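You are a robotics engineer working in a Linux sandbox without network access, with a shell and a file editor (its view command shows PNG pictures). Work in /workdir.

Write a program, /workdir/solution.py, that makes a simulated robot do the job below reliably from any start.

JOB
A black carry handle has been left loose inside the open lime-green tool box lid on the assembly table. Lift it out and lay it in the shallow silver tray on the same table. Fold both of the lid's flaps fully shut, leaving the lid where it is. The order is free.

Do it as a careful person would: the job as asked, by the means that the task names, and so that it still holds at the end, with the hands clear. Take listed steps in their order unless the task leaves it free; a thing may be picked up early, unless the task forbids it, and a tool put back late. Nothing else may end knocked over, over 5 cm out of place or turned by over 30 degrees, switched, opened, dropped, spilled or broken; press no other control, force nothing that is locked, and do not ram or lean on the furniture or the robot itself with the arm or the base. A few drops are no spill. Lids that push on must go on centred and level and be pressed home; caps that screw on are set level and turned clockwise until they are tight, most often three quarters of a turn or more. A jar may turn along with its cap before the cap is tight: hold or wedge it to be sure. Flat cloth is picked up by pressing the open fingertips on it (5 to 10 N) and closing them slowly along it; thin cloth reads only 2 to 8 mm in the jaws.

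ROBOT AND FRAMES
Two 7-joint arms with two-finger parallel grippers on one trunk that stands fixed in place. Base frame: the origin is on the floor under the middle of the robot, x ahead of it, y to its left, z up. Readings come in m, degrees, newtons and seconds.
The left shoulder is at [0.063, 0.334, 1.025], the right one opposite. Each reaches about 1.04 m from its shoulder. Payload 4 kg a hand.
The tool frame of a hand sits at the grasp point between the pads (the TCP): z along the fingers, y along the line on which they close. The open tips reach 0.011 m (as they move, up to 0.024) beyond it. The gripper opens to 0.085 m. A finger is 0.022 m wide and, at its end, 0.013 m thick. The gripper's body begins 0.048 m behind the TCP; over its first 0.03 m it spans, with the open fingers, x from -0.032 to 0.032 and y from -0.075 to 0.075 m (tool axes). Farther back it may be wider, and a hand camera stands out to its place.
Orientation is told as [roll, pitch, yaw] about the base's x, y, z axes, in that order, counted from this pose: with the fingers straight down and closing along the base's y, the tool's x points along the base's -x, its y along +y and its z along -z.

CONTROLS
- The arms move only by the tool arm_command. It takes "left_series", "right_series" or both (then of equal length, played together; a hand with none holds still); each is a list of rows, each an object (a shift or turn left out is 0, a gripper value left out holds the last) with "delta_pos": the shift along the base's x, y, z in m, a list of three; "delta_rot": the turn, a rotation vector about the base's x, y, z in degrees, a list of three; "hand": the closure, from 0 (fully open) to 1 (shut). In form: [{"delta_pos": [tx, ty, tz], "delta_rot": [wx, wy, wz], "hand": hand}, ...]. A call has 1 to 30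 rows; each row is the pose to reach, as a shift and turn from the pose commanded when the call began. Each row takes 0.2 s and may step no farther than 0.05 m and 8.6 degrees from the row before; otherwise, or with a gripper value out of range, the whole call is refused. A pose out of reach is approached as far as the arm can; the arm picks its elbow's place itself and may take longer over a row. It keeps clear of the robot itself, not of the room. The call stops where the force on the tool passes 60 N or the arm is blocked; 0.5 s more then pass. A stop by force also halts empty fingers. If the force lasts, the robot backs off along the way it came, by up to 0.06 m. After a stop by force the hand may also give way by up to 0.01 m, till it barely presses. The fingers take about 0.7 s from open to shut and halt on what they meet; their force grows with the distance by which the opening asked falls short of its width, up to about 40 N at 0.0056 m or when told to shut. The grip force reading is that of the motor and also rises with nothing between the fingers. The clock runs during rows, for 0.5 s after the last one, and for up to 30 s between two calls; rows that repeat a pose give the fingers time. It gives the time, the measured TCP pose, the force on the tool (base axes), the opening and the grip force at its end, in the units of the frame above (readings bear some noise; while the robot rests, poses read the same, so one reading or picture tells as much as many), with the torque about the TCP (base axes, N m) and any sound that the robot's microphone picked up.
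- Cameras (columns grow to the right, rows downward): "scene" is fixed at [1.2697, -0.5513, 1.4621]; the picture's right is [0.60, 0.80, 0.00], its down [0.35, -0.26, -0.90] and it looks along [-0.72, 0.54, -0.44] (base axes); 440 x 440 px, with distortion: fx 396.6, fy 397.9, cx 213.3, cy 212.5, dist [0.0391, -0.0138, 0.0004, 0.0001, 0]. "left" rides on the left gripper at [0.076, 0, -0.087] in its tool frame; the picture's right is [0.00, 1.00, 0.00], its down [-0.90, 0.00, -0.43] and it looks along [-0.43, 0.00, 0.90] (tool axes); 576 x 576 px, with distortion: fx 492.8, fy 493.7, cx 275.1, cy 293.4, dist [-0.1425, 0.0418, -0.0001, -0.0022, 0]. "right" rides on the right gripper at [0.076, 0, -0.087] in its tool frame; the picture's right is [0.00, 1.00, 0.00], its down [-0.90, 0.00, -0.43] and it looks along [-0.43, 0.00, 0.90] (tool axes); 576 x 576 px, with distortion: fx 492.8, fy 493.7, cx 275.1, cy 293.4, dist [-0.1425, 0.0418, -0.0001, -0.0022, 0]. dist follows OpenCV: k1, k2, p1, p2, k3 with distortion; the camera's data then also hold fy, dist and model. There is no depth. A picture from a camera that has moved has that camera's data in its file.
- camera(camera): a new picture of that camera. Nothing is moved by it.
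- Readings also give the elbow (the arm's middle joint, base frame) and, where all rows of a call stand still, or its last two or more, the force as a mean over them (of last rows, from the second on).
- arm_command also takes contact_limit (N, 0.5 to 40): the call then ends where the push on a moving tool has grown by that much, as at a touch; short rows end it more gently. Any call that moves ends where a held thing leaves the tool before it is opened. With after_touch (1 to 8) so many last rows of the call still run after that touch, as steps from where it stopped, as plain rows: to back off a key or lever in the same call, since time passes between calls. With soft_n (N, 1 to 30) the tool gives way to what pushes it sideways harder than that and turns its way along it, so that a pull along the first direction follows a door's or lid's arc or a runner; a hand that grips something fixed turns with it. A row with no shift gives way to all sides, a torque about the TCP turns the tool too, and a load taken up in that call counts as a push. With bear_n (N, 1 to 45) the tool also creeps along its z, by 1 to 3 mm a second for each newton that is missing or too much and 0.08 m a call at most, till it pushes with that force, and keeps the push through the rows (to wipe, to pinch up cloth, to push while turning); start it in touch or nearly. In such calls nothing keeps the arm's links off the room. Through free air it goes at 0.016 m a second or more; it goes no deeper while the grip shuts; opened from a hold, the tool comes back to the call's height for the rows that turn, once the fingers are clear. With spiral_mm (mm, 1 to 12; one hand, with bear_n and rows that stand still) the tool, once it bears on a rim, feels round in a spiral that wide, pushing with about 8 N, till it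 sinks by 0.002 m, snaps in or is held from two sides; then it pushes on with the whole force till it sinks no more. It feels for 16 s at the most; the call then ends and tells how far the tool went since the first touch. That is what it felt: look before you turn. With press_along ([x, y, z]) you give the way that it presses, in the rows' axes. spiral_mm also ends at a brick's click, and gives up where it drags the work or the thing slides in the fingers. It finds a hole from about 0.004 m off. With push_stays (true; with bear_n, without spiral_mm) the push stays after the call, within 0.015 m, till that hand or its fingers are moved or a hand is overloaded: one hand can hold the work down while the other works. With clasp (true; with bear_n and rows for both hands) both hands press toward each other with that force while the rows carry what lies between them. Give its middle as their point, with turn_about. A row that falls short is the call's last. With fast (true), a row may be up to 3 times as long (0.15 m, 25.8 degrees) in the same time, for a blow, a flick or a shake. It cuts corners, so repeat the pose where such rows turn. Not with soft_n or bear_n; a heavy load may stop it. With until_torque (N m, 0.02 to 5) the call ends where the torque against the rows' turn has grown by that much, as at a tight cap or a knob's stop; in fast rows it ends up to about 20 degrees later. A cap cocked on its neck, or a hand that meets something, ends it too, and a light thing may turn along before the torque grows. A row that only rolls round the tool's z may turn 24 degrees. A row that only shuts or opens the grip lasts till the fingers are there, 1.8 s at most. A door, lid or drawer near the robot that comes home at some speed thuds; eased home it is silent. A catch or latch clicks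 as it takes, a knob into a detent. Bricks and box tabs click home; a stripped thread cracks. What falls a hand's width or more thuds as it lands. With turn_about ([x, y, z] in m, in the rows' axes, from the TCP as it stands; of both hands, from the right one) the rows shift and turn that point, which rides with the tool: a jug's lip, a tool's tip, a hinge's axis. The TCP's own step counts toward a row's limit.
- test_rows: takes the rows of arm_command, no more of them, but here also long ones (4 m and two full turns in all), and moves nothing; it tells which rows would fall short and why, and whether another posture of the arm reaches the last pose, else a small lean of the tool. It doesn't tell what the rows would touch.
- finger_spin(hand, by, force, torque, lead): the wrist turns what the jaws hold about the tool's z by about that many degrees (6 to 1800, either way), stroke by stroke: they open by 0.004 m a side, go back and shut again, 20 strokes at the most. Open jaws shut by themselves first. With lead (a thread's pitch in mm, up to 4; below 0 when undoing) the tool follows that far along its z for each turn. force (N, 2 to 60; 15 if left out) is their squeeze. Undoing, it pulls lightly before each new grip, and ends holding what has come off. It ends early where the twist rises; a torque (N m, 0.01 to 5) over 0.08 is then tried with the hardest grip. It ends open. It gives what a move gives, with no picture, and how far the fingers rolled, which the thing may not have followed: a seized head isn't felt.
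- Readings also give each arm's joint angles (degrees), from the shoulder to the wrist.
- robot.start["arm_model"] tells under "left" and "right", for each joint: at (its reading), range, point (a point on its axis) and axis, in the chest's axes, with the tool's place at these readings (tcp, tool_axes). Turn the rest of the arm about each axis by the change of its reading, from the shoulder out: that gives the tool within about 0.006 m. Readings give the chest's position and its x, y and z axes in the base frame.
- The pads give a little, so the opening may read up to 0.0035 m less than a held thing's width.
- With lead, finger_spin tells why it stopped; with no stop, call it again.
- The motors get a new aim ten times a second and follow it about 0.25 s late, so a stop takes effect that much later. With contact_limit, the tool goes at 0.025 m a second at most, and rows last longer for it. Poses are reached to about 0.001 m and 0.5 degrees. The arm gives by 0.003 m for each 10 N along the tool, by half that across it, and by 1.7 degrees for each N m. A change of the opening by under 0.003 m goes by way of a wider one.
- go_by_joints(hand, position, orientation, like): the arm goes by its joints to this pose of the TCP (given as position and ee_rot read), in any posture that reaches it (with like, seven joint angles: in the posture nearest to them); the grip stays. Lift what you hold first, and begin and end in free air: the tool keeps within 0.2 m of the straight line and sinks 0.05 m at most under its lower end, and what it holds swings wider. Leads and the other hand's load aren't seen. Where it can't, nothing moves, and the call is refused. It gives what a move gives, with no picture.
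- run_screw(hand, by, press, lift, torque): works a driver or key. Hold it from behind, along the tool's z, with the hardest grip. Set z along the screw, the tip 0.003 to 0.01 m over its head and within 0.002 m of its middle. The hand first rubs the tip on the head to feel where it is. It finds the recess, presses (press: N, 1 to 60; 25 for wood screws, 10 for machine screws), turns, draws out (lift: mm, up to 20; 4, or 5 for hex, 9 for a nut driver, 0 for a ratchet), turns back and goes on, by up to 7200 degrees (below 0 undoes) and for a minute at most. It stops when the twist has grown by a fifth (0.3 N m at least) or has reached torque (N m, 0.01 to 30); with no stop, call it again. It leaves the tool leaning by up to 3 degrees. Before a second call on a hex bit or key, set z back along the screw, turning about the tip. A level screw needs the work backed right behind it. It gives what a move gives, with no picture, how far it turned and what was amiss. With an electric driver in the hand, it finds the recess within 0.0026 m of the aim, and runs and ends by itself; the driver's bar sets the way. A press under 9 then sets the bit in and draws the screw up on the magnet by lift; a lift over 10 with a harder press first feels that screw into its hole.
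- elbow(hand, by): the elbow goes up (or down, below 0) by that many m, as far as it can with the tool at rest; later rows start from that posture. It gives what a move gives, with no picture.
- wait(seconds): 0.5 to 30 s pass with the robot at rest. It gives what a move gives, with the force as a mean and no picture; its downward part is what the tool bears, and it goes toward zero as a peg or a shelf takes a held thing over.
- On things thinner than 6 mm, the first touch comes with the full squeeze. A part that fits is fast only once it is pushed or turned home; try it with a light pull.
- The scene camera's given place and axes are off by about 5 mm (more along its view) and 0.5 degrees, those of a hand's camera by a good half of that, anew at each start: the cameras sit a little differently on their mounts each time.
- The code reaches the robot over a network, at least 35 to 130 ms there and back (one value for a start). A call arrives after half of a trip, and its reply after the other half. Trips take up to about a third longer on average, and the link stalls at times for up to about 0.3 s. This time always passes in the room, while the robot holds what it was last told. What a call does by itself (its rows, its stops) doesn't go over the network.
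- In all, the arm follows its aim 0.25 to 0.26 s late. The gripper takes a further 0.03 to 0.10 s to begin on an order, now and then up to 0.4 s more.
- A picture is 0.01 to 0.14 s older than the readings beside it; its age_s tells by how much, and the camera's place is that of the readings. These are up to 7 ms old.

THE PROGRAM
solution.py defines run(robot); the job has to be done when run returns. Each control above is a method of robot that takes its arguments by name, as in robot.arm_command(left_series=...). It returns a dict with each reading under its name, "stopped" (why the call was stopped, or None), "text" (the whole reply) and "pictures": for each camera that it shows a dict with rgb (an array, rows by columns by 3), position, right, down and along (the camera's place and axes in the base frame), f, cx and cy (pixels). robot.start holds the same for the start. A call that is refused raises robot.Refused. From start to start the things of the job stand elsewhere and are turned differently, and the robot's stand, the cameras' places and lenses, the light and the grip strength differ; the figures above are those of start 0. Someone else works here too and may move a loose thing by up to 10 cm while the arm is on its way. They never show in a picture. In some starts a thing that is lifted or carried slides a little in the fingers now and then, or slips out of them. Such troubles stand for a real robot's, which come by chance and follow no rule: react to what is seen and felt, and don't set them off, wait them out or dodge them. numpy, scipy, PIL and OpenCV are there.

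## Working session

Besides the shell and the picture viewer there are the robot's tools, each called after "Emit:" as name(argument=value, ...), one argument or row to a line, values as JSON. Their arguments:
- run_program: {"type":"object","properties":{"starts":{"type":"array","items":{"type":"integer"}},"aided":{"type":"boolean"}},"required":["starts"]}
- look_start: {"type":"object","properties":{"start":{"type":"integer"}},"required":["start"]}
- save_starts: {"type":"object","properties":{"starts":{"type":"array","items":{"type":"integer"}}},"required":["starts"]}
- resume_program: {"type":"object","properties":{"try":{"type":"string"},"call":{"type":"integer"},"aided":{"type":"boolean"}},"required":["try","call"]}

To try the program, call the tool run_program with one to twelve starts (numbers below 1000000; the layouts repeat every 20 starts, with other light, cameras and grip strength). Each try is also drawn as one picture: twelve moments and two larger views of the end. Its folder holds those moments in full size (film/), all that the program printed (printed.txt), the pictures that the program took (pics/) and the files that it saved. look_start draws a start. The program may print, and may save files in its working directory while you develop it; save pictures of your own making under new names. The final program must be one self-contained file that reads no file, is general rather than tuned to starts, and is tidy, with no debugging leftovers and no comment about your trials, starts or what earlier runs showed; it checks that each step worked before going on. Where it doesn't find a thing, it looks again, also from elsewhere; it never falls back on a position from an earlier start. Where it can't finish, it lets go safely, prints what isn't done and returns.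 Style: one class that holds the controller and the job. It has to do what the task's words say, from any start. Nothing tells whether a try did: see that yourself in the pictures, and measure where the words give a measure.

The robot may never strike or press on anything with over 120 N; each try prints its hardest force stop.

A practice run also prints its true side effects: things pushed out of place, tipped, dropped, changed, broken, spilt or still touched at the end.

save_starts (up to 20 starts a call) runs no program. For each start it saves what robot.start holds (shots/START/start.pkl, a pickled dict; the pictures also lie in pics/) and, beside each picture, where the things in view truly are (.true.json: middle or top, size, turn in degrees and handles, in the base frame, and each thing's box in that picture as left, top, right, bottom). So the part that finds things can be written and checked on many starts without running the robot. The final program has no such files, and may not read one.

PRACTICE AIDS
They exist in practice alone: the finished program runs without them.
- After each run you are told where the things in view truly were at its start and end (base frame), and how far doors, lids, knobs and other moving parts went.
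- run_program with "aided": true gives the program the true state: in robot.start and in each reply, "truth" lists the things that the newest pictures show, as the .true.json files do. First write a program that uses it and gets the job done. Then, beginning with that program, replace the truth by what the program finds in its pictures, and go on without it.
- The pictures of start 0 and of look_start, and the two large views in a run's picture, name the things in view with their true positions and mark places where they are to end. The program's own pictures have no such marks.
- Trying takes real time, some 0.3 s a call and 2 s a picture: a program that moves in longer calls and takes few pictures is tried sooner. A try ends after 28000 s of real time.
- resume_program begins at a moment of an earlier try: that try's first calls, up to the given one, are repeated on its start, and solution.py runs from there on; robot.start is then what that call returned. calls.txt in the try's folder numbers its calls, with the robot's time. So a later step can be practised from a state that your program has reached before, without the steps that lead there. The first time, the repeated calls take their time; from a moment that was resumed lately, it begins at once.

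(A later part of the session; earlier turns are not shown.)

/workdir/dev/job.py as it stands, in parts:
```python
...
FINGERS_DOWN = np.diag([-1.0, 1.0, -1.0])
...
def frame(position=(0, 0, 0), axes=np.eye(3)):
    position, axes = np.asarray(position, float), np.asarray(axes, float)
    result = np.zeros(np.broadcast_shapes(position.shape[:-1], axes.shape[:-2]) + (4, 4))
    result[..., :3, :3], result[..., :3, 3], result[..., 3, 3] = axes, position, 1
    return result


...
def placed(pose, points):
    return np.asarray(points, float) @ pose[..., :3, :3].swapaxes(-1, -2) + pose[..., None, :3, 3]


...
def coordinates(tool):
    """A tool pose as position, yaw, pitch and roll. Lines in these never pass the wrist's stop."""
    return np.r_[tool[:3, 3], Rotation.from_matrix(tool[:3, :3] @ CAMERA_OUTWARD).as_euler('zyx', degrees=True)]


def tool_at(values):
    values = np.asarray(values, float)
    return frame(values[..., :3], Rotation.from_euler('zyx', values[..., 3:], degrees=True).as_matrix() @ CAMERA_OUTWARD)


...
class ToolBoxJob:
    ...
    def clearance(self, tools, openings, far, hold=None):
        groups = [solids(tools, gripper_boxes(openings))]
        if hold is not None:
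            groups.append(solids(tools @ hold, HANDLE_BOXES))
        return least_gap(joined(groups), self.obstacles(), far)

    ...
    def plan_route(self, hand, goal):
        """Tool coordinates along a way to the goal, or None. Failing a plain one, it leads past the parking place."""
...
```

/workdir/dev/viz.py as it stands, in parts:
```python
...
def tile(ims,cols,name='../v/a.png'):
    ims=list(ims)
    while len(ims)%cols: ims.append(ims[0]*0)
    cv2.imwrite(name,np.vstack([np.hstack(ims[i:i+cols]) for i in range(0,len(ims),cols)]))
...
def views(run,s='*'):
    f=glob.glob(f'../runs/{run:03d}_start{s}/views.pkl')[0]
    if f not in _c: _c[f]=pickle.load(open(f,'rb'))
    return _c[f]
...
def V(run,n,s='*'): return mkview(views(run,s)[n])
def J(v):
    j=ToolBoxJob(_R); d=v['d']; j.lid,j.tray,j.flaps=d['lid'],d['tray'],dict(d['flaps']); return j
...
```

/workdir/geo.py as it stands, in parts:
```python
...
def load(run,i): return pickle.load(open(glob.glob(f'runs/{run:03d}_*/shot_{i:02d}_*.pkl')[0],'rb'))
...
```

View /workdir/runs/042_start111/film.png

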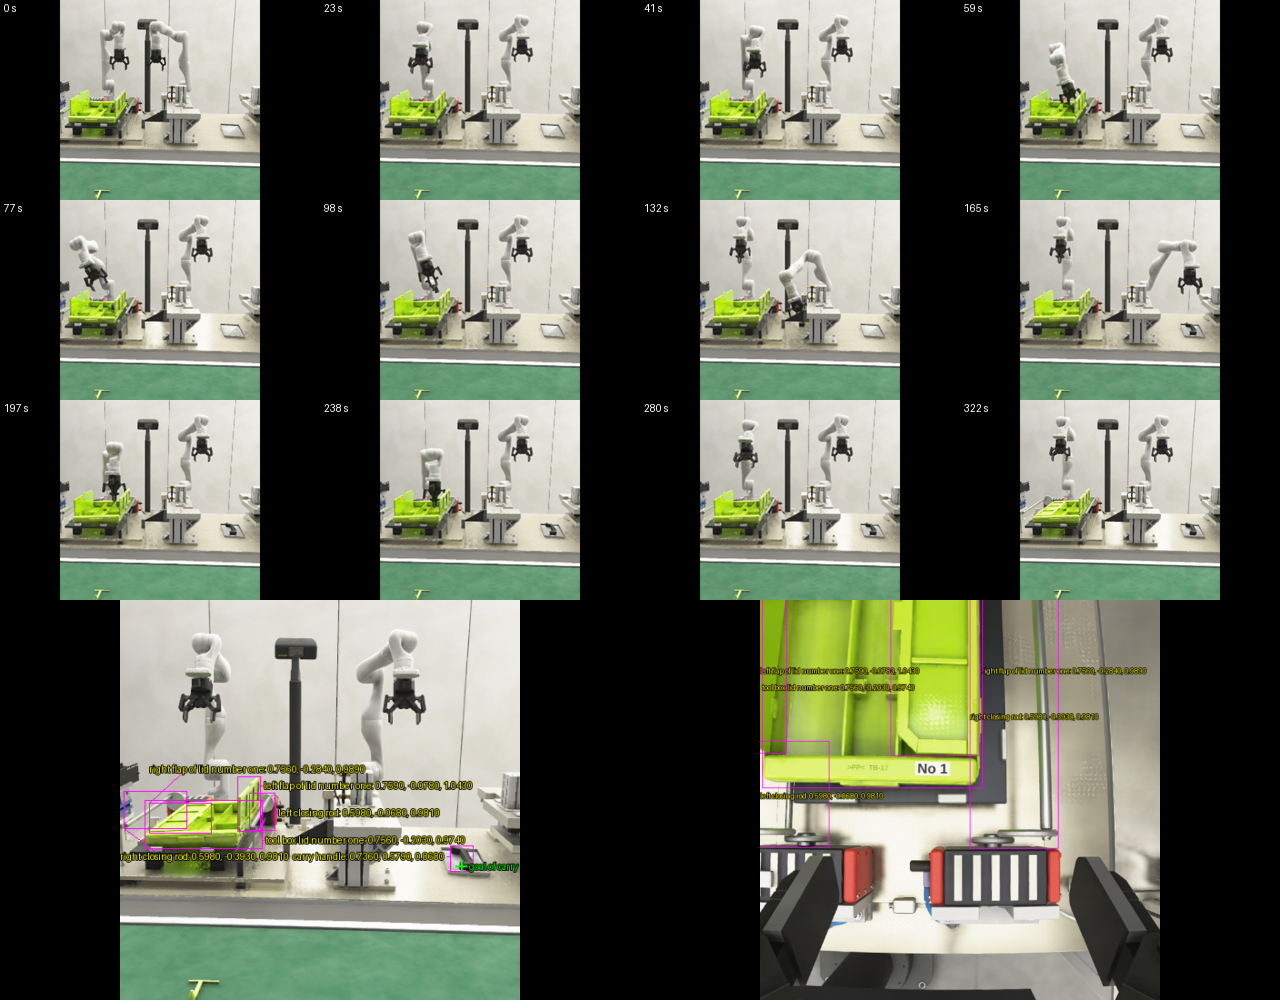

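```bash
cd /workdir/dev; cat ../runs/042_start111/log.txt | cut -c1-220 | sed -n 14,32p; sed -n 36,52p ../runs/042_start111/calls.txt; python3 -c "
from viz import *
for n,d in enumerate(views(42,111)):
    t=d['truth']; 
    print(n,d['hand'],[(k[:9],t[k].get('centre'),t[k].get('now'),t[k].get('tilt')) for k in t if 'lid' in k])
    if n>18: break
"; ls ../runs/042_start111/film ../runs/042_start111/pics
```

```text
#40 v14 confirm_handle -> P[-0.0548, 0.0749, 0.9703, 0.2, -0.1, 18.4] q=0.71 TRUE [-0.0538, 0.0755, 0.97] yaw -71.0 tilt 0 [0s]
#43 v15 confirm_handle -> P[-0.0558, 0.0756, 0.9701, 0.2, -0.1, 18.5] q=0.54 TRUE [-0.0538, 0.0755, 0.97] yaw -71.0 tilt 0 [0s]
#44 v15 set_opening(right,0) -> 0.027  [0s]
#44 v15 pick -> True  [1s]
   #46 t=101.7 right stop=the held thing left th ['heard: thud'] T[-0.173, 0.289, 1.019, 0, -12, 14] F=[-0.4, 0.6, -1.5]
#46 v15 travel(right,T[-0.162, 0.307, 0.93, 0, -8, 15]) -> False  [2s]
#46 v15 deliver -> [0.581, 0.062, 0.87]  [2s]
#49 v16 spot_handle(view15) -> (P[-0.1642, 0.3697, 0.8635, -90.1, 0.0, 6.4])  [4s]
#51 v17 find_handle -> P[-0.1643, 0.37, 0.8634, -90.2, -0.0, 6.3] q=0.64 TRUE [-0.1645, 0.3697, 0.864] yaw 96.0 tilt 94 [7s]
#51 v17 plan_transfer -> {hand=left grasp=T[-0.165, 0.373, 0.887, 6, 2, 20] opening=0.031 width=0.022 grip_cost=5.863 place=T[-0.015, 0.814, 0.893, -5, -2, 25] to_tray=True cost=10.206}  [5s]
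#55 v18 confirm_handle -> P[-0.1647, 0.3699, 0.8636, -90.2, -0.2, 5.9] q=0.58 TRUE [-0.1645, 0.3697, 0.864] yaw 96.0 tilt 94 [0s]
#58 v19 confirm_handle -> P[-0.1653, 0.3707, 0.8639, -90.3, -0.4, 5.1] q=0.49 TRUE [-0.1645, 0.3697, 0.864] yaw 96.0 tilt 94 [0s]
#59 v19 set_opening(left,0) -> 0.021  [0s]
#59 v19 pick -> True  [1s]
#63 v20 track_tray -> True  [4s]
   #65 t=156.8 left stop=the force on the tool  [] T[-0.014, 0.813, 0.905, -3, -1, 25] F=[-0.1, 0.0, 1.3]
#67 v20 deliver -> [0.734, 0.569, 0.874]  [4s]
#70 v21 spot_handle(view20) -> (P[-0.0147, 0.8083, 0.8675, -90.2, 0.0, -3.7])  [4s]
#72 v22 find_handle -> P[-0.0148, 0.8084, 0.8675, -90.1, -0.0, -3.7] q=0.68 TRUE [-0.015, 0.8085, 0.868] yaw 86.0 tilt 94 [7s]
36 77.1 s arm_command
37 77.1 s camera
38 82.4 s arm_command
39 84.5 s arm_command
40 84.5 s camera
41 85.5 s arm_command
42 88.1 s arm_command
43 88.1 s camera
44 89.3 s arm_command
45 97.7 s arm_command
46 101.7 s arm_command
47 105.9 s arm_command
48 109.6 s arm_command
49 109.7 s camera
50 115.8 s arm_command
51 116.0 s camera
52 124.7 s arm_command
0 right [('left flap', [0.753, -0.105, 1.03], 91.0, None), ('right fla', [0.753, -0.353, 1.03], 88.0, None), ('tool box ', [0.752, -0.229, 0.967], None, 0)]
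1 right [('left flap', [0.753, -0.105, 1.03], 91.0, None), ('right fla', [0.753, -0.353, 1.03], 88.0, None), ('tool box ', [0.752, -0.229, 0.967], None, 0)]
2 right [('left flap', [0.753, -0.105, 1.03], 91.0, None), ('right fla', [0.753, -0.353, 1.03], 88.0, None), ('tool box ', [0.752, -0.229, 0.967], None, 0)]
3 left [('left flap', [0.753, -0.105, 1.03], 91.0, None), ('right fla', [0.753, -0.353, 1.03], 88.0, None), ('tool box ', [0.752, -0.229, 0.967], None, 0)]
4 left [('left flap', [0.753, -0.105, 1.03], 91.0, None), ('right fla', [0.753, -0.353, 1.03], 88.0, None), ('tool box ', [0.752, -0.229, 0.967], None, 0)]
5 right [('left flap', [0.753, -0.105, 1.03], 91.0, None), ('right fla', [0.753, -0.353, 1.03], 88.0, None), ('tool box ', [0.752, -0.229, 0.967], None, 0)]
6 right [('left flap', [0.753, -0.105, 1.03], 91.0, None), ('right fla', [0.753, -0.353, 1.03], 88.0, None), ('tool box ', [0.752, -0.229, 0.967], None, 0)]
7 right [('left flap', [0.753, -0.105, 1.03], 91.0, None), ('right fla', [0.753, -0.353, 1.03], 88.0, None), ('tool box ', [0.752, -0.229, 0.967], None, 0)]
8 right [('left flap', [0.753, -0.105, 1.03], 91.0, None), ('right fla', [0.753, -0.353, 1.03], 88.0, None), ('tool box ', [0.752, -0.229, 0.967], None, 0)]
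9 right [('left flap', [0.753, -0.105, 1.03], 91.0, None), ('right fla', [0.753, -0.353, 1.03], 88.0, None), ('tool box ', [0.752, -0.229, 0.967], None, 0)]
10 right [('left flap', [0.753, -0.105, 1.03], 91.0, None), ('right fla', [0.753, -0.353, 1.03], 88.0, None), ('tool box ', [0.752, -0.229, 0.967], None, 0)]
11 right [('left flap', [0.753, -0.105, 1.03], 91.0, None), ('right fla', [0.753, -0.353, 1.03], 88.0, None), ('tool box ', [0.752, -0.229, 0.967], None, 0)]
12 right [('left flap', [0.753, -0.105, 1.03], 91.0, None), ('right fla', [0.753, -0.353, 1.03], 88.0, None), ('tool box ', [0.752, -0.229, 0.967], None, 0)]
13 right [('left flap', [0.753, -0.105, 1.03], 91.0, None), ('right fla', [0.753, -0.353, 1.03], 88.0, None), ('tool box ', [0.752, -0.229, 0.967], None, 0)]
14 right [('left flap', [0.753, -0.105, 1.03], 91.0, None), ('right fla', [0.753, -0.353, 1.03], 88.0, None), ('tool box ', [0.752, -0.229, 0.967], None, 0)]
15 left [('left flap', [0.758, -0.077, 1.043], 95.5, None), ('right fla', [0.756, -0.327, 1.03], 87.0, None), ('tool box ', [0.756, -0.201, 0.974], None, 3)]
16 left [('left flap', [0.758, -0.077, 1.043], 95.5, None), ('right fla', [0.756, -0.327, 1.03], 87.0, None), ('tool box ', [0.756, -0.201, 0.974], None, 3)]
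17 left [('left flap', [0.758, -0.077, 1.043], 95.5, None), ('right fla', [0.756, -0.327, 1.03], 87.0, None), ('tool box ', [0.756, -0.201, 0.974], None, 3)]
18 left [('left flap', [0.758, -0.077, 1.043], 95.5, None), ('right fla', [0.756, -0.327, 1.03], 87.0, None), ('tool box ', [0.756, -0.201, 0.974], None, 3)]
19 left [('left flap', [0.758, -0.077, 1.043], 95.5, None), ('right fla', [0.756, -0.327, 1.03], 87.0, None), ('tool box ', [0.756, -0.201, 0.974], None, 3)]
../runs/042_start111/film:
00_0s.png
01_23s.png
02_41s.png
03_59s.png
04_77s.png
05_98s.png
06_132s.png
07_165s.png
08_197s.png
09_238s.png
10_280s.png
11_322s.png

../runs/042_start111/pics:
000_left.json
000_left.png
000_right.json
000_right.png
000_scene.json
000_scene.png
004_left.json
004_left.png
007_right.json
007_right.png
009_right.json
009_right.png
012_right.json
012_right.png
014_right.json
014_right.png
018_left.json
018_left.png
021_left.json
021_left.png
025_right.json
025_right.png
028_right.json
028_right.png
032_right.json
032_right.png
036_right.json
036_right.png
041_right.json
041_right.png
043_right.json
043_right.png
046_right.json
046_right.png
049_right.json
049_right.png
053_right.json
053_right.png
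057_right.json
057_right.png
065_left.json
065_left.png
068_left.json
068_left.png
073_left.json
073_left.png
077_left.json
077_left.png
083_left.json
083_left.png
092_left.json
092_left.png
094_left.json
094_left.png
097_left.json
097_left.png
102_right.json
102_right.png
104_right.json
104_right.png
106_right.json
106_right.png
108_right.json
108_right.png
116_right.json
116_right.png
119_right.json
119_right.png
136_right.json
136_right.png
138_right.json
138_right.png
156_right.json
156_right.png
158_right.json
158_right.png
```

```bash
cd /workdir/dev; python3 -c "
import cv2,numpy as np
ims=[cv2.imread('../runs/042_start111/film/'+f) for f in ('04_77s.png','05_98s.png','06_132s.png')]
print(ims[0].shape)
s=ims[0].shape[0]/200
cv2.imwrite('../v/a.png',np.hstack([cv2.resize(i[int(40*s):int(160*s),0:int(110*s)],(550,600),interpolation=cv2.INTER_CUBIC) for i in ims]))
from viz import *
v=V(42,14,111); j=J(v)
H=frame((-0.0558, 0.0756, 0.9701),Rotation.from_euler('xyz',[0.2,-.1,18.5],degrees=True).as_matrix()); H=j.lid@H
T=v['d']['tool']; print(coordinates(np.linalg.inv(j.lid)@T))
j.state['right_position']=T[:3,3]; j.state['right_ee_rot']=Rotation.from_matrix(T[:3,:3]@FINGERS_DOWN).as_euler('xyz',degrees=True); j.state['right_grip_width']=0.027
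j.held['right']=np.linalg.inv(T)@H
r=j.plan_route('right',j.lid@tool_at((-0.162, 0.307, 0.93, 0, -8, 15)))
g=j.clearance(tool_at(r),0.027,0.06,j.held['right'])
for p,q in list(zip(r,g))[::3]: print(np.round(coordinates(np.linalg.inv(j.lid)@tool_at(p)),3).tolist(),round(q,3))
"
```

```text
(400, 640, 3)
[-0.05512697  0.06944469  0.9977     17.56185452 -1.37590814 21.57793162]
[-0.055, 0.069, 0.998, 17.562, -1.376, 21.578] -0.001
[-0.055, 0.069, 1.027, 17.562, -1.376, 21.578] -0.001
[-0.055, 0.069, 1.057, 17.562, -1.376, 21.578] 0.004
[-0.055, 0.069, 1.087, 17.562, -5.602, 21.574] 0.007
[-0.055, 0.069, 1.117, 17.561, -9.912, 21.569] 0.01
[-0.055, 0.069, 1.146, 17.56, -14.222, 21.565] 0.032
[-0.055, 0.069, 1.176, 17.559, -18.533, 21.56] 0.06
[-0.057, 0.075, 1.2, 17.176, -22.023, 21.413] 0.06
[-0.07, 0.102, 1.2, 15.173, -22.022, 20.664] 0.048
[-0.082, 0.129, 1.2, 13.17, -22.021, 19.914] 0.049
[-0.094, 0.156, 1.2, 11.168, -22.021, 19.165] 0.052
[-0.106, 0.183, 1.2, 9.165, -22.02, 18.415] 0.06
[-0.118, 0.21, 1.2, 7.162, -22.019, 17.666] 0.06
[-0.131, 0.237, 1.2, 5.159, -22.018, 16.916] 0.06
[-0.143, 0.264, 1.2, 3.156, -22.018, 16.167] 0.06
[-0.155, 0.291, 1.2, 1.154, -22.017, 15.417] 0.06
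[-0.162, 0.307, 1.187, -0.004, -21.327, 14.985] 0.06
[-0.162, 0.307, 1.158, -0.003, -19.694, 14.987] 0.06
[-0.162, 0.307, 1.128, -0.003, -18.062, 14.989] 0.042
[-0.162, 0.307, 1.098, -0.002, -16.429, 14.991] 0.04
[-0.162, 0.307, 1.069, -0.001, -14.796, 14.992] 0.039
[-0.162, 0.307, 1.039, -0.001, -13.163, 14.994] 0.038
[-0.162, 0.307, 1.009, -0.001, -11.53, 14.996] 0.039
[-0.162, 0.307, 0.98, -0.0, -9.897, 14.998] 0.035
[-0.162, 0.307, 0.95, -0.0, -8.264, 15.0] 0.021
```

View /workdir/v/a.png

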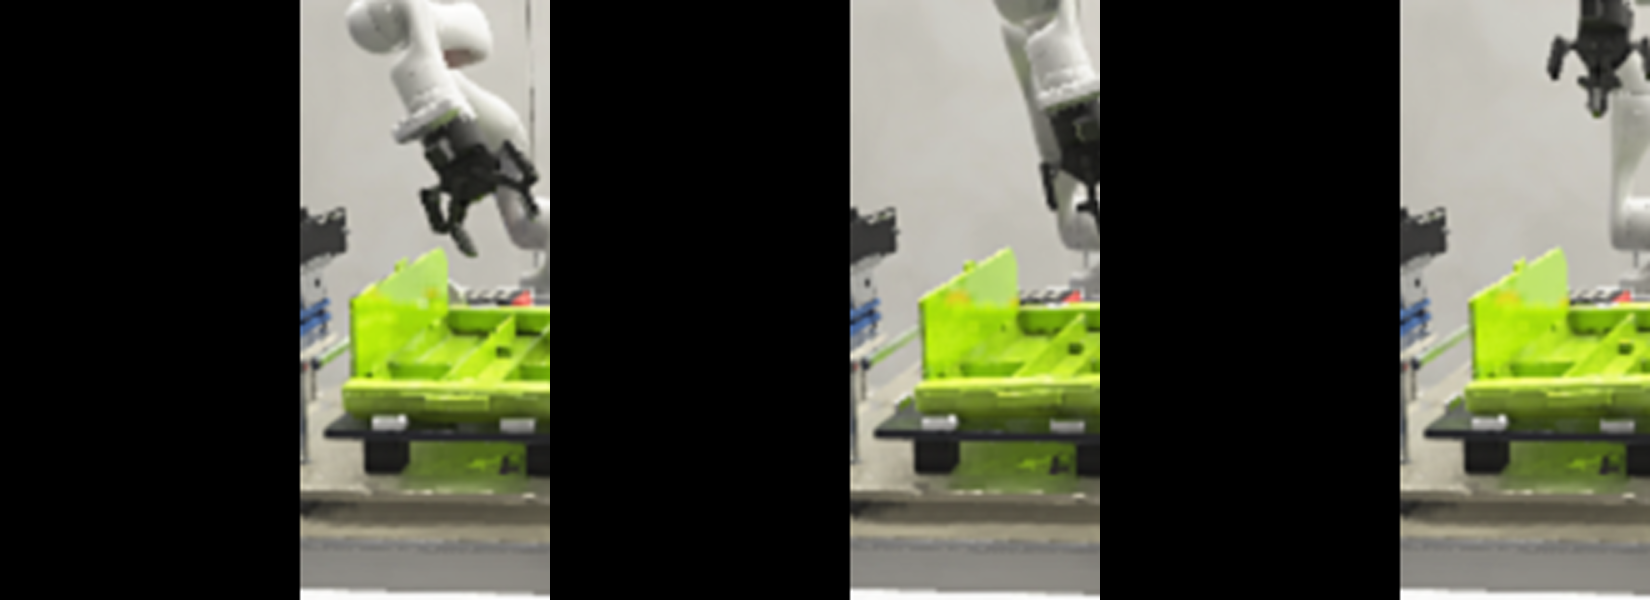

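```bash
cd /workdir/dev; python3 -c "
from viz import *
ims=[]
for s,ns in ((114,(12,13,18,19)),(111,(18,19)),):
  for n in ns:
    v=V(42,n,s); j=J(v); d=v['d']; t=d['truth'].get('carry handle'); T=d['tool']
    print(s,n,np.round(placed(np.linalg.inv(T),[t['centre']])[0],4),t['yaw'],t.get('tilt'),round(d['opening'],4),np.round(coordinates(np.linalg.inv(j.lid)@T),3))
    ims.append(cv2.resize(np.uint8(v['rgb'][...,::-1]),(480,480)))
tile(ims,3)
"
```

```text
114 12 [0.0008 0.0004 0.026 ] -90.0 0 0.051 [-0.161  0.309  0.897  0.277  0.02   4.1  ]
114 13 [-0.0026  0.0005  0.0409] -90.0 25 0.0249 [ -0.186   0.757   1.222  -0.133 -15.642 -21.29 ]
114 18 [ 0.     -0.0136  0.0197] 116.0 94 0.0398 [-0.154  0.78   0.888 26.178 -0.269  0.132]
114 19 [-0.0007 -0.0117  0.0301] 52.0 110 0.018 [ -0.188   0.824   1.221  -0.1   -15.602  21.045]
111 18 [-0.001   0.0105  0.0205] 96.0 94 0.0313 [-0.164  0.373  0.887  5.212  1.873 19.715]
111 19 [-0.0011  0.0134  0.0277] -144.0 73 0.0184 [ -0.102   0.848   1.216   1.894 -21.153  21.913]
```

View /workdir/v/a.png

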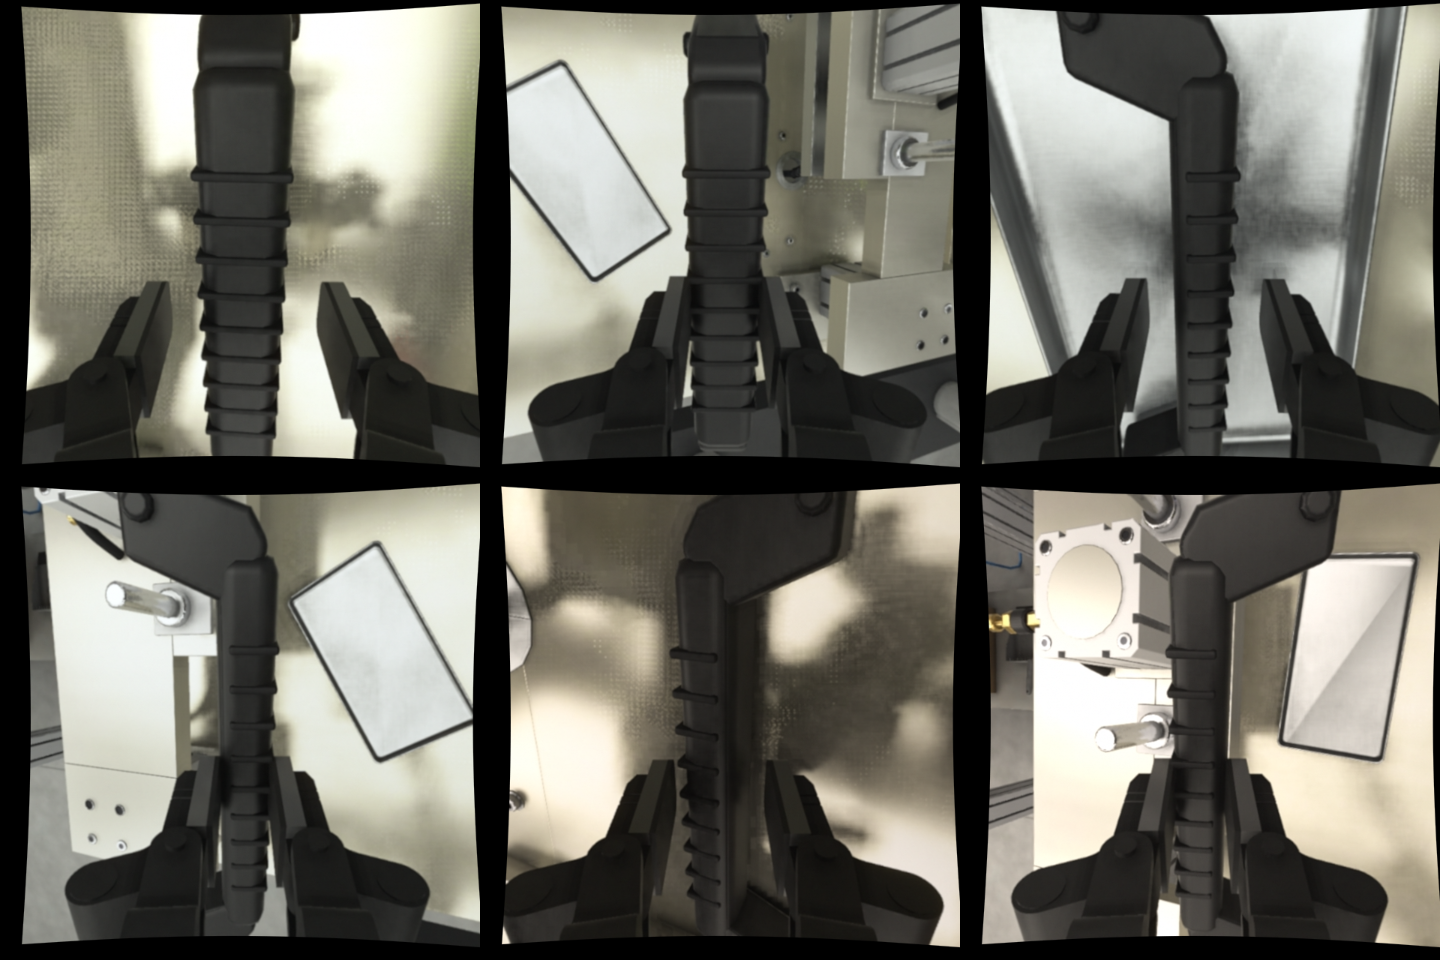

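```bash
cd /workdir/dev; grep -H "held thing" ../runs/0[2-4]*/log.txt | sed 's/..\/runs\///; s/\/log.txt//; s/stop=the held thing left th//; s/F=.*//' | cut -c1-150; python3 -c "
from viz import *
import os
for f in sorted(glob.glob('../runs/0[234]*/views.pkl')):
    try: vs=pickle.load(open(f,'rb'))
    except Exception: continue
    out=[];prev=None
    for n,d in enumerate(vs):
        t=d['truth'].get('carry handle')
        if not t or 'opening' not in d: continue
        p=placed(np.linalg.inv(d['tool']),[t['centre']])[0]
        if prev is not None and d['opening']<0.03 and d['opening']>0.008 and np.linalg.norm(p)<0.1: out.append(np.round((p-prev)*1000).tolist())
        prev=p
    if out: print(f[8:-10],out)
"
```

```text
021_start3:   #48 t=121.2 left  ['heard: thud, thud'] T[-0.094, 0.761, 1.202, -5, -26, -21] 
021_start9:   #49 t=124.7 left  [] T[-0.235, 0.659, 1.189, 0, -22, 15] 
021_start9:   #66 t=163.1 left  [] T[-0.22, 0.702, 0.928, -36, 3, 7] 
022_start13:   #30 t=66.0 right  [] T[-0.08, 0.013, 1.197, 0, -22, 24] 
022_start8:   #77 t=169.5 right  [] T[-0.171, 0.286, 0.986, 0, 0, 19] 
022_start8:   #91 t=208.4 left  ['heard: thud'] T[-0.201, 0.347, 1.14, -8, -23, -4] 
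025_start13:   #29 t=67.1 right  [] T[-0.062, 0.058, 1.033, 0, 0, 20] 
033_start12:   #31 t=69.3 right  [] T[-0.166, 0.292, 0.962, 0, 0, 20] 
033_start12:   #44 t=112.0 left  [] T[-0.1, 0.367, 0.938, -87, -8, 30] 
033_start12:   #82 t=239.4 left  ['heard: thud'] T[-0.217, 0.343, 1.081, 2, 0, 0] 
033_start13:   #76 t=179.7 left  ['heard: thud'] T[-0.208, 0.422, 1.173, 0, -22, 11] 
033_start16:   #44 t=100.9 right  ['heard: thud'] T[-0.183, 0.268, 1.024, 0, 0, 20] 
033_start3:   #30 t=68.2 right  ['heard: thud'] T[-0.162, 0.303, 0.935, 0, 0, 20] 
033_start3:   #82 t=223.2 left  ['heard: thud'] T[-0.207, 0.265, 1.087, 0, -17, 8] 
035_start104:   #48 t=114.5 left  [] T[-0.163, 0.324, 1.144, 0, -20, 0] 
035_start13:   #30 t=64.8 right  ['heard: thud'] T[-0.126, 0.134, 1.199, 0, -22, 20] 
035_start13:   #66 t=153.7 left  ['heard: thud'] T[-0.167, 0.351, 1.166, -1, -22, -2] 
039_start13:   #67 t=353.1 right  ['heard: thud'] T[-0.185, 0.22, 1.16, 38, -22, 4] 
042_start111:   #46 t=101.7 right  ['heard: thud'] T[-0.173, 0.289, 1.019, 0, -12, 14] 
042_start114:   #50 t=119.2 left  ['heard: thud'] T[-0.17, 0.767, 1.127, 10, -10, -13] 
042_start16:   #42 t=93.6 right  [] T[-0.111, 0.022, 1.138, 0, 0, 20] 
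042_start16:   #60 t=134.9 right  [] T[-0.153, 0.087, 1.158, -60, -2, 17] 
020_start0 [[44.0, 18.0, -105.0], [0.0, -19.0, -25.0], [1.0, -1.0, 1.0], [-0.0, -2.0, 1.0], [-1.0, -1.0, 1.0], [1.0, -1.0, 1.0], [-0.0, -1.0, 0.0], [0.0, -1.0, 0.0], [-0.0, -1.0, 1.0], [1.0, 4.0, 20.0]]
021_start3 [[-0.0, -3.0, 1.0]]
021_start5 [[0.0, -1.0, 0.0]]
021_start6 [[-0.0, 1.0, 1.0]]
021_start7 [[-3.0, 1.0, 8.0]]
021_start9 [[1.0, -2.0, 2.0]]
022_start10 [[1.0, -4.0, 1.0]]
022_start11 [[-1.0, -1.0, -0.0]]
022_start12 [[45.0, 28.0, -112.0], [46.0, 30.0, -109.0], [47.0, 24.0, -111.0], [46.0, 22.0, -105.0], [-0.0, 1.0, -0.0]]
022_start14 [[0.0, 0.0, -0.0]]
022_start8 [[43.0, 18.0, -107.0], [1.0, 1.0, 1.0]]
023_start13 [[-1.0, 2.0, 2.0]]
025_start13 [[-2.0, -3.0, 6.0]]
025_start15 [[45.0, 20.0, -100.0], [0.0, 1.0, 1.0]]
025_start17 [[42.0, 17.0, -102.0], [46.0, 11.0, -98.0], [-1.0, -1.0, 1.0]]
025_start18 [[0.0, 1.0, -0.0]]
025_start19 [[0.0, 0.0, 1.0]]
033_start1 [[0.0, -0.0, 3.0]]
033_start12 [[0.0, -3.0, 6.0]]
033_start13 [[40.0, 16.0, -111.0], [-1.0, -2.0, -49.0], [1.0, -1.0, -55.0], [0.0, -1.0, -50.0], [41.0, 16.0, -109.0], [-1.0, -0.0, -51.0], [1.0, -3.0, -52.0], [23.0, 15.0, -77.0], [-0.0, -2.0, -51.0]]
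033_start16 [[7.0, -8.0, 50.0]]
033_start2 [[0.0, 0.0, 0.0]]
033_start3 [[55.0, -14.0, -109.0], [1.0, 2.0, -43.0], [58.0, -10.0, -118.0], [-2.0, 1.0, -51.0], [0.0, -1.0, 0.0]]
035_start100 [[-0.0, -0.0, 1.0]]
035_start104 [[-0.0, 1.0, 1.0]]
035_start105 [[-0.0, -0.0, -0.0]]
035_start106 [[-0.0, 0.0, 0.0]]
035_start107 [[-0.0, 0.0, 1.0]]
035_start108 [[1.0, -2.0, 1.0]]
035_start109 [[1.0, -1.0, 1.0]]
035_start13 [[44.0, 16.0, -89.0], [-1.0, 2.0, -49.0]]
039_start13 [[-0.0, -2.0, 4.0]]
042_start110 [[0.0, 0.0, -0.0]]
042_start111 [[-0.0, 3.0, 7.0]]
042_start112 [[-0.0, -1.0, 0.0]]
042_start113 [[0.0, -4.0, 2.0]]
042_start114 [[-3.0, 0.0, 15.0], [-1.0, 2.0, 10.0]]
042_start12 [[-1.0, 0.0, 3.0]]
042_start13 [[-0.0, -3.0, 2.0]]
```

```bash
cd /workdir/dev; python3 -c "
from viz import *
n=0
for f in sorted(glob.glob('../runs/0[234]*/views.pkl')):
    try: vs=pickle.load(open(f,'rb'))
    except Exception: continue
    ts=[(k,d['truth']['weighing tray']) for k,d in enumerate(vs) if 'weighing tray' in d['truth']]
    if not ts: continue
    n+=1
    P=np.array([t.get('centre',t.get('top'))[:2] for k,t in ts]); d=np.linalg.norm(np.diff(P,axis=0),axis=1)
    for i in np.nonzero(d>0.004)[0]: print(f[8:-10],ts[i][0],ts[i+1][0],P[i],P[i+1],ts[i][1]['yaw'],ts[i+1][1]['yaw'],vs[ts[i+1][0]].get('opening'))
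print(n)
"; cat t34.py; cat fake.py; cat ctx.py
```

```text
021_start9 17 18 [0.53  0.512] [0.532 0.524] -100.0 -101.0 0.085
57
from t24 import *
import t23
def one(k):
    rng=np.random.default_rng(k); j=Fake(int(rng.integers(20))); box=eval(sys.argv[2])
    H=settle(j,rng,rng.uniform(*box[:2]),rng.uniform(*box[2:]),60) if k%2 else t23.pose(j,rng,box,90)[0]
    j.confirm_handle=lambda h,H:H; w=np.linalg.inv(j.lid)@H; t=time.time()
    wo=j.way_out
    def way_out(h,p): r=wo(h,p); j.log.append('WO' if r else 'NOWO'); return r
    j.way_out=way_out
    r='k%d L%.2f '%(k,j.lid[0,3])+'%.3f %.3f %.3f '%tuple(w[:3,3])+str(Rotation.from_matrix(w[:3,:3]).as_euler('xyz',degrees=True).round().astype(int).tolist())
    done=False
    for _ in range(3):
        j.look(H); q=j.go(H)
        if not q: j.log.append('NOdrag' if not j.drag_clear(H) else '[drag]'); break
        H,done=q
        if done: break
    return ('ok   ' if done and not any(l[:2]=='NO' for l in j.log) else 'FAIL ')+r+' '+' '.join(l[:50] for l in j.log if l[0] in 'NW[')+' %.0fs'%(time.time()-t)
if __name__=='__main__':
    with Pool() as p:
        for r in p.imap(one,eval(sys.argv[1])): print(r,flush=True)
from job import *
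import pickle,json,time,sys
def truth(s):
    T={}
    for c in ('scene','right','left'):
        for t in json.load(open(f'../shots/{s}/pics/000_{c}.true.json'))['things']: T[t['name']]=t
    return T
class R: start=pickle.load(open('../shots/0/start.pkl','rb'))
class Fake(ToolBoxJob):
    def __init__(s,n):
        s.T={h:ToolBoxJob(R).tool(h) for h in PARKING}; super().__init__(R); T=truth(n)
        c=(np.array(T['left flap of lid number one']['pivot'])+T['right flap of lid number one']['pivot'])/2
        s.lid=frame((c[0],c[1],0)); s.flaps={1:91.,-1:88.}; t=json.load(open('trays.json'))[str(n)]
        s.tray=frame((t[0]+c[0],t[1]+c[1],TRAY_FLOOR),turn(Z,float(t[2])))
        s.T={h:tool_at(p) for h,p in PARKING.items()}; s.o={h:0.085 for h in PARKING}; s.log=[]
    def tool(s,h): return s.T[h]
    def opening(s,h): return s.o[h]
    def set_opening(s,h,w): s.o[h]=w; return w
    def follow(s,h,poses,guard=None,openings=None): s.T[h]=poses[-1]; return True
    def picture(s,h): return True
    def slide(s,h,g,guard=None,step=0): s.T[h]=g; return True
    def rel(s,P): return np.round(coordinates(np.linalg.inv(s.lid)@P),3).tolist()
    def plan_route(s,h,g):
        t=time.time(); r=super().plan_route(h,g)
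        if r is None: s.log.append(f'NOROUTE({h} {s.rel(s.T[h])} {s.rel(g)})')
        else:
            gaps=s.clearance(tool_at(r),s.o[h],0.04,s.held[h]); s.log.append('%d/%d/%.0fs'%(len(r),(gaps<0.012).sum(),time.time()-t))
        return r
    def go(s,H):
        p=s.plan_transfer(H)
        if p is None: s.log.append('NOPLAN'); return
        h=p['hand']; s.log.append(f"[{h} c={p['cost']:.0f} {np.round(s.rel(p['grasp'])[3:]).astype(int).tolist()}]"); s.take_turn(h); s.o[h]=p['opening']; s.travel(h,p['grasp']@frame(-STANDOFF*Z)); s.T[h]=p['grasp']; s.o[h]=p['width']
        s.held[h]=hold=np.linalg.inv(p['grasp'])@H
        if p['to_tray'] and not s.look_at(h,s.tray[:3,3],0.4): s.log.append('NOLOOK')
        s.travel(h,s.hover(h,p['place'])); s.held[h]=None; s.T[h]=p['place']@frame(-0.035*Z); s.o[h]+=0.016
        return p['place']@hold,p['to_tray']
    def look(s,H):
        h=s.nearer_hand(H[:3,3])
        if not s.look_at(h,H[:3,3],0.32) or not s.look_at(h,H[:3,3],0.28,0.55*unit(np.cross(Z,H[:3,0]))): s.log.append('NOLOOK')
if __name__=='__main__':
  for n in map(int,sys.argv[1:]):
    j=Fake(n); H=resting(j.lid@frame((-0.062,0.074,0.949)),0.)
    for _ in range(3):
        j.look(H); r=j.go(H)
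        if not r: break
        H,done=r
        if done: j.look(H); break
    j.take_turn('right')
    for side in (1,-1): j.fold_flap(side); j.flap_is_shut=None
    print(n,j.lid[:2,3].round(2),' '.join(j.log),flush=True)
"""ctx.py run start view body.py: builds ../solution.py that resumes with the state of a logged view and runs body(job)."""
import sys,pickle,numpy as np
run,s,n=map(int,sys.argv[1:4]); vs=pickle.load(open(f'../runs/{run:03d}_start{s}/views.pkl','rb')); d=vs[n]
m={}
for v in vs: m[v['hand']]=(np.linalg.inv(v['tool'])@v['camera']).tolist()
src=open('job.py').read()+open('dbg.py').read()+open(sys.argv[4]).read()+f'''
def run(robot):
    class S: pass
    job = Dev.__new__(Dev); job.robot = robot; job.state = dict(robot.start)
    job.mounts = {{k: np.array(v) for k, v in {m}.items()}}
    job.lid = np.array({d['lid'].tolist()}); job.tray = np.array({d['tray'].tolist()}); job.flaps = {dict((k,float(v)) for k,v in d['flaps'].items())}
    job.cramped = set(); job.held = dict(left=None, right=None); job.failed_grasps = []; job.undone = dict(handle=1)
    try: body(job)
    finally:
        open('log.txt', 'w').write('\\n'.join(LOG) + '\\n'); pickle.dump(job.views, open('views.pkl', 'wb'))
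'''
open('../solution.py','w').write(src)
```

```bash
cd /workdir/dev; grep -n "self.lid\b" job.py | cut -c1-170; cat t24.py | head -50; cat t23.py | head -30; nproc
```

```text
396:        self.lid = self.tray = None
431:        expected = placed(self.lid, [HANDLE_SEARCH[0] + (0.97,)])[0]
437:            self.lid_is_empty = abs(placed(np.linalg.inv(self.lid), [expected])[0, 1]) > HINGE_Y
557:        self.slide(hand, frame(-side * 0.011 * self.lid[:3, 1] - 0.001 * Z) @ self.tool(hand), guard=8, step=0.0004)
567:        return self.lid @ frame(tips - fingertip(opening) * axes[:, 2], axes)
572:        tips = self.lid @ tool_at((-0.03, side * 0.052, SHUT_FLAP_TOP, 0, -10, 0))
587:            if self.lid is not None and self.travel(hand, tool_at(PARKING[hand])):
672:            if self.lid is not None:
676:            self.lid = self.guess_lid(self.picture('right'))
677:        if self.lid is None:
680:            targets = placed(self.lid, [(0.06, 0, HINGE_Z), (-0.13, 0, HINGE_Z)])
684:                self.lid = frame((values[0], values[1], 0), turn(Z, values[2]))
691:        fits = [fit_outline(views, 'lime', lid_parts, (*self.lid[:2, 3], heading(self.lid), *angles),
725:        spots = list(placed(self.lid, [spot + (TABLE_TOP,) for spot in TRAY_SEARCH]))
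760:        spots = placed(self.lid, [spot + (1.1,) for spot in HANDLE_SEARCH])
851:        groups = [solids(self.lid, station), solids(self.lid, LID_BOXES + mirrored(LID_BOXES_EITHER_SIDE))]
852:        groups += [solids(self.lid @ flap_frame(side, angle), FLAP_BOXES) for side, angle in self.flaps.items()]
873:        return 'left' if placed(np.linalg.inv(self.lid), [point])[0, 1] > 0.19 else 'right'
877:        plans, handover = [], placed(self.lid, [HANDOVER_SPOTS[0] + (TABLE_TOP,)])[0]
935:            spots = self.lid @ frame([spot + (TABLE_TOP,) for spot in HANDOVER_SPOTS])
from fake import *
from multiprocessing import Pool
def settle(j,rng,x,y,yawr):
    ob=j.obstacles(0); gap=lambda H: least_gap(solids(H,HANDLE_BOXES),ob,0.005)
    H=j.lid@frame((x,y,1.2),turn(Z,rng.uniform(-yawr,yawr))@turn(Y,rng.normal()*10)@turn(X,rng.uniform(0,360)))
    Hs=frame(np.outer(np.arange(0,0.4,0.002),-Z))@H; H=Hs[np.argmax(gap(Hs)<0)-1]; com=np.array([0,0,0.006,1])
    for it in range(int(rng.uniform(120,300))):
        k=rng.choice([1,0.3]); d=rng.normal(size=(60,3))*0.002*k; w=rng.normal(size=(60,3))*(5,1.5,1.0)*k
        C=frame(d)@H@frame(axes=turn(w)); drop=(H@com)[2]-(C@com)[:,2]
        sc=np.where(gap(C)>0,drop-0.2*np.linalg.norm(((C-H)@com)[:,:2],axis=1),-1)
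        if sc.max()>0: H=C[sc.argmax()]
    return H
def one(a):
    k,box,yawr=a; rng=np.random.default_rng(k); j=Fake(int(rng.integers(20))); H=settle(j,rng,rng.uniform(*box[:2]),rng.uniform(*box[2:]),yawr); j.confirm_handle=lambda h,H:H
    t=time.time(); p=j.plan_transfer(H); t=time.time()-t; w=np.linalg.inv(j.lid)@H
    r='%.3f %.3f %.3f '%tuple(w[:3,3])+str(Rotation.from_matrix(w[:3,:3]).as_euler('xyz',degrees=True).round().astype(int).tolist())+' k%d: '%k
    if p is None or p['cost']>28: r+='drag=%s '%j.drag_clear(H)
    return r+('NOPLAN' if p is None else f"{p['hand']} c={p['cost']:.0f} {np.round(j.rel(p['grasp'])[3:]).astype(int).tolist()}")+' %.0fs'%t
if __name__=='__main__':
    box=eval(sys.argv[2])
    with Pool() as p: R=p.map(one,[(k,box,float(sys.argv[3])) for k in range(int(sys.argv[1]))])
    print('\n'.join(sorted(R,key=lambda r:float(r.split()[1]))))
from fake import *
from multiprocessing import Pool
def pose(j,rng,box,yawr):
    while 1:
        x,y=rng.uniform(*box[:2]),rng.uniform(*box[2:]); roll=float(rng.choice([0,90,180,270])); yaw=rng.uniform(-yawr,yawr)
        z=j.floor_under(placed(j.lid,[(x,y,1.1)])[0])
        H=resting(j.lid@frame((x,y,z+0.0002),turn(Z,yaw)),roll)
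        if least_gap(solids(H[None],HANDLE_BOXES),j.obstacles(0),0.01)[0]>-0.0001 and all(abs(j.floor_under(p+0.003*Z)-z)<0.002 for p in placed(H,[(-.07,0,0),(.07,0,0)])): return H,(x,y,z,roll,yaw)
def one(a):
    k,box,yawr=a; rng=np.random.default_rng(k); j=Fake(int(rng.integers(20))); H,d=pose(j,rng,box,yawr); j.confirm_handle=lambda h,H:H
    t=time.time(); p=j.plan_transfer(H); t=time.time()-t
    r='%.3f %.3f %.3f roll %d yaw %d: '%d
    if p is None or p['cost']>28: r+='drag=%s '%j.drag_clear(H)
    return r+('NOPLAN' if p is None else f"{p['hand']} c={p['cost']:.0f} {np.round(j.rel(p['grasp'])[3:]).astype(int).tolist()}")+' %.0fs'%t
if __name__=='__main__':
    box=eval(sys.argv[2])
    with Pool() as p: R=p.map(one,[(k,box,float(sys.argv[3])) for k in range(int(sys.argv[1]))])
    print('\n'.join(sorted(R,key=lambda r:(int(r.split()[4]),float(r.split()[1])))))
2
```

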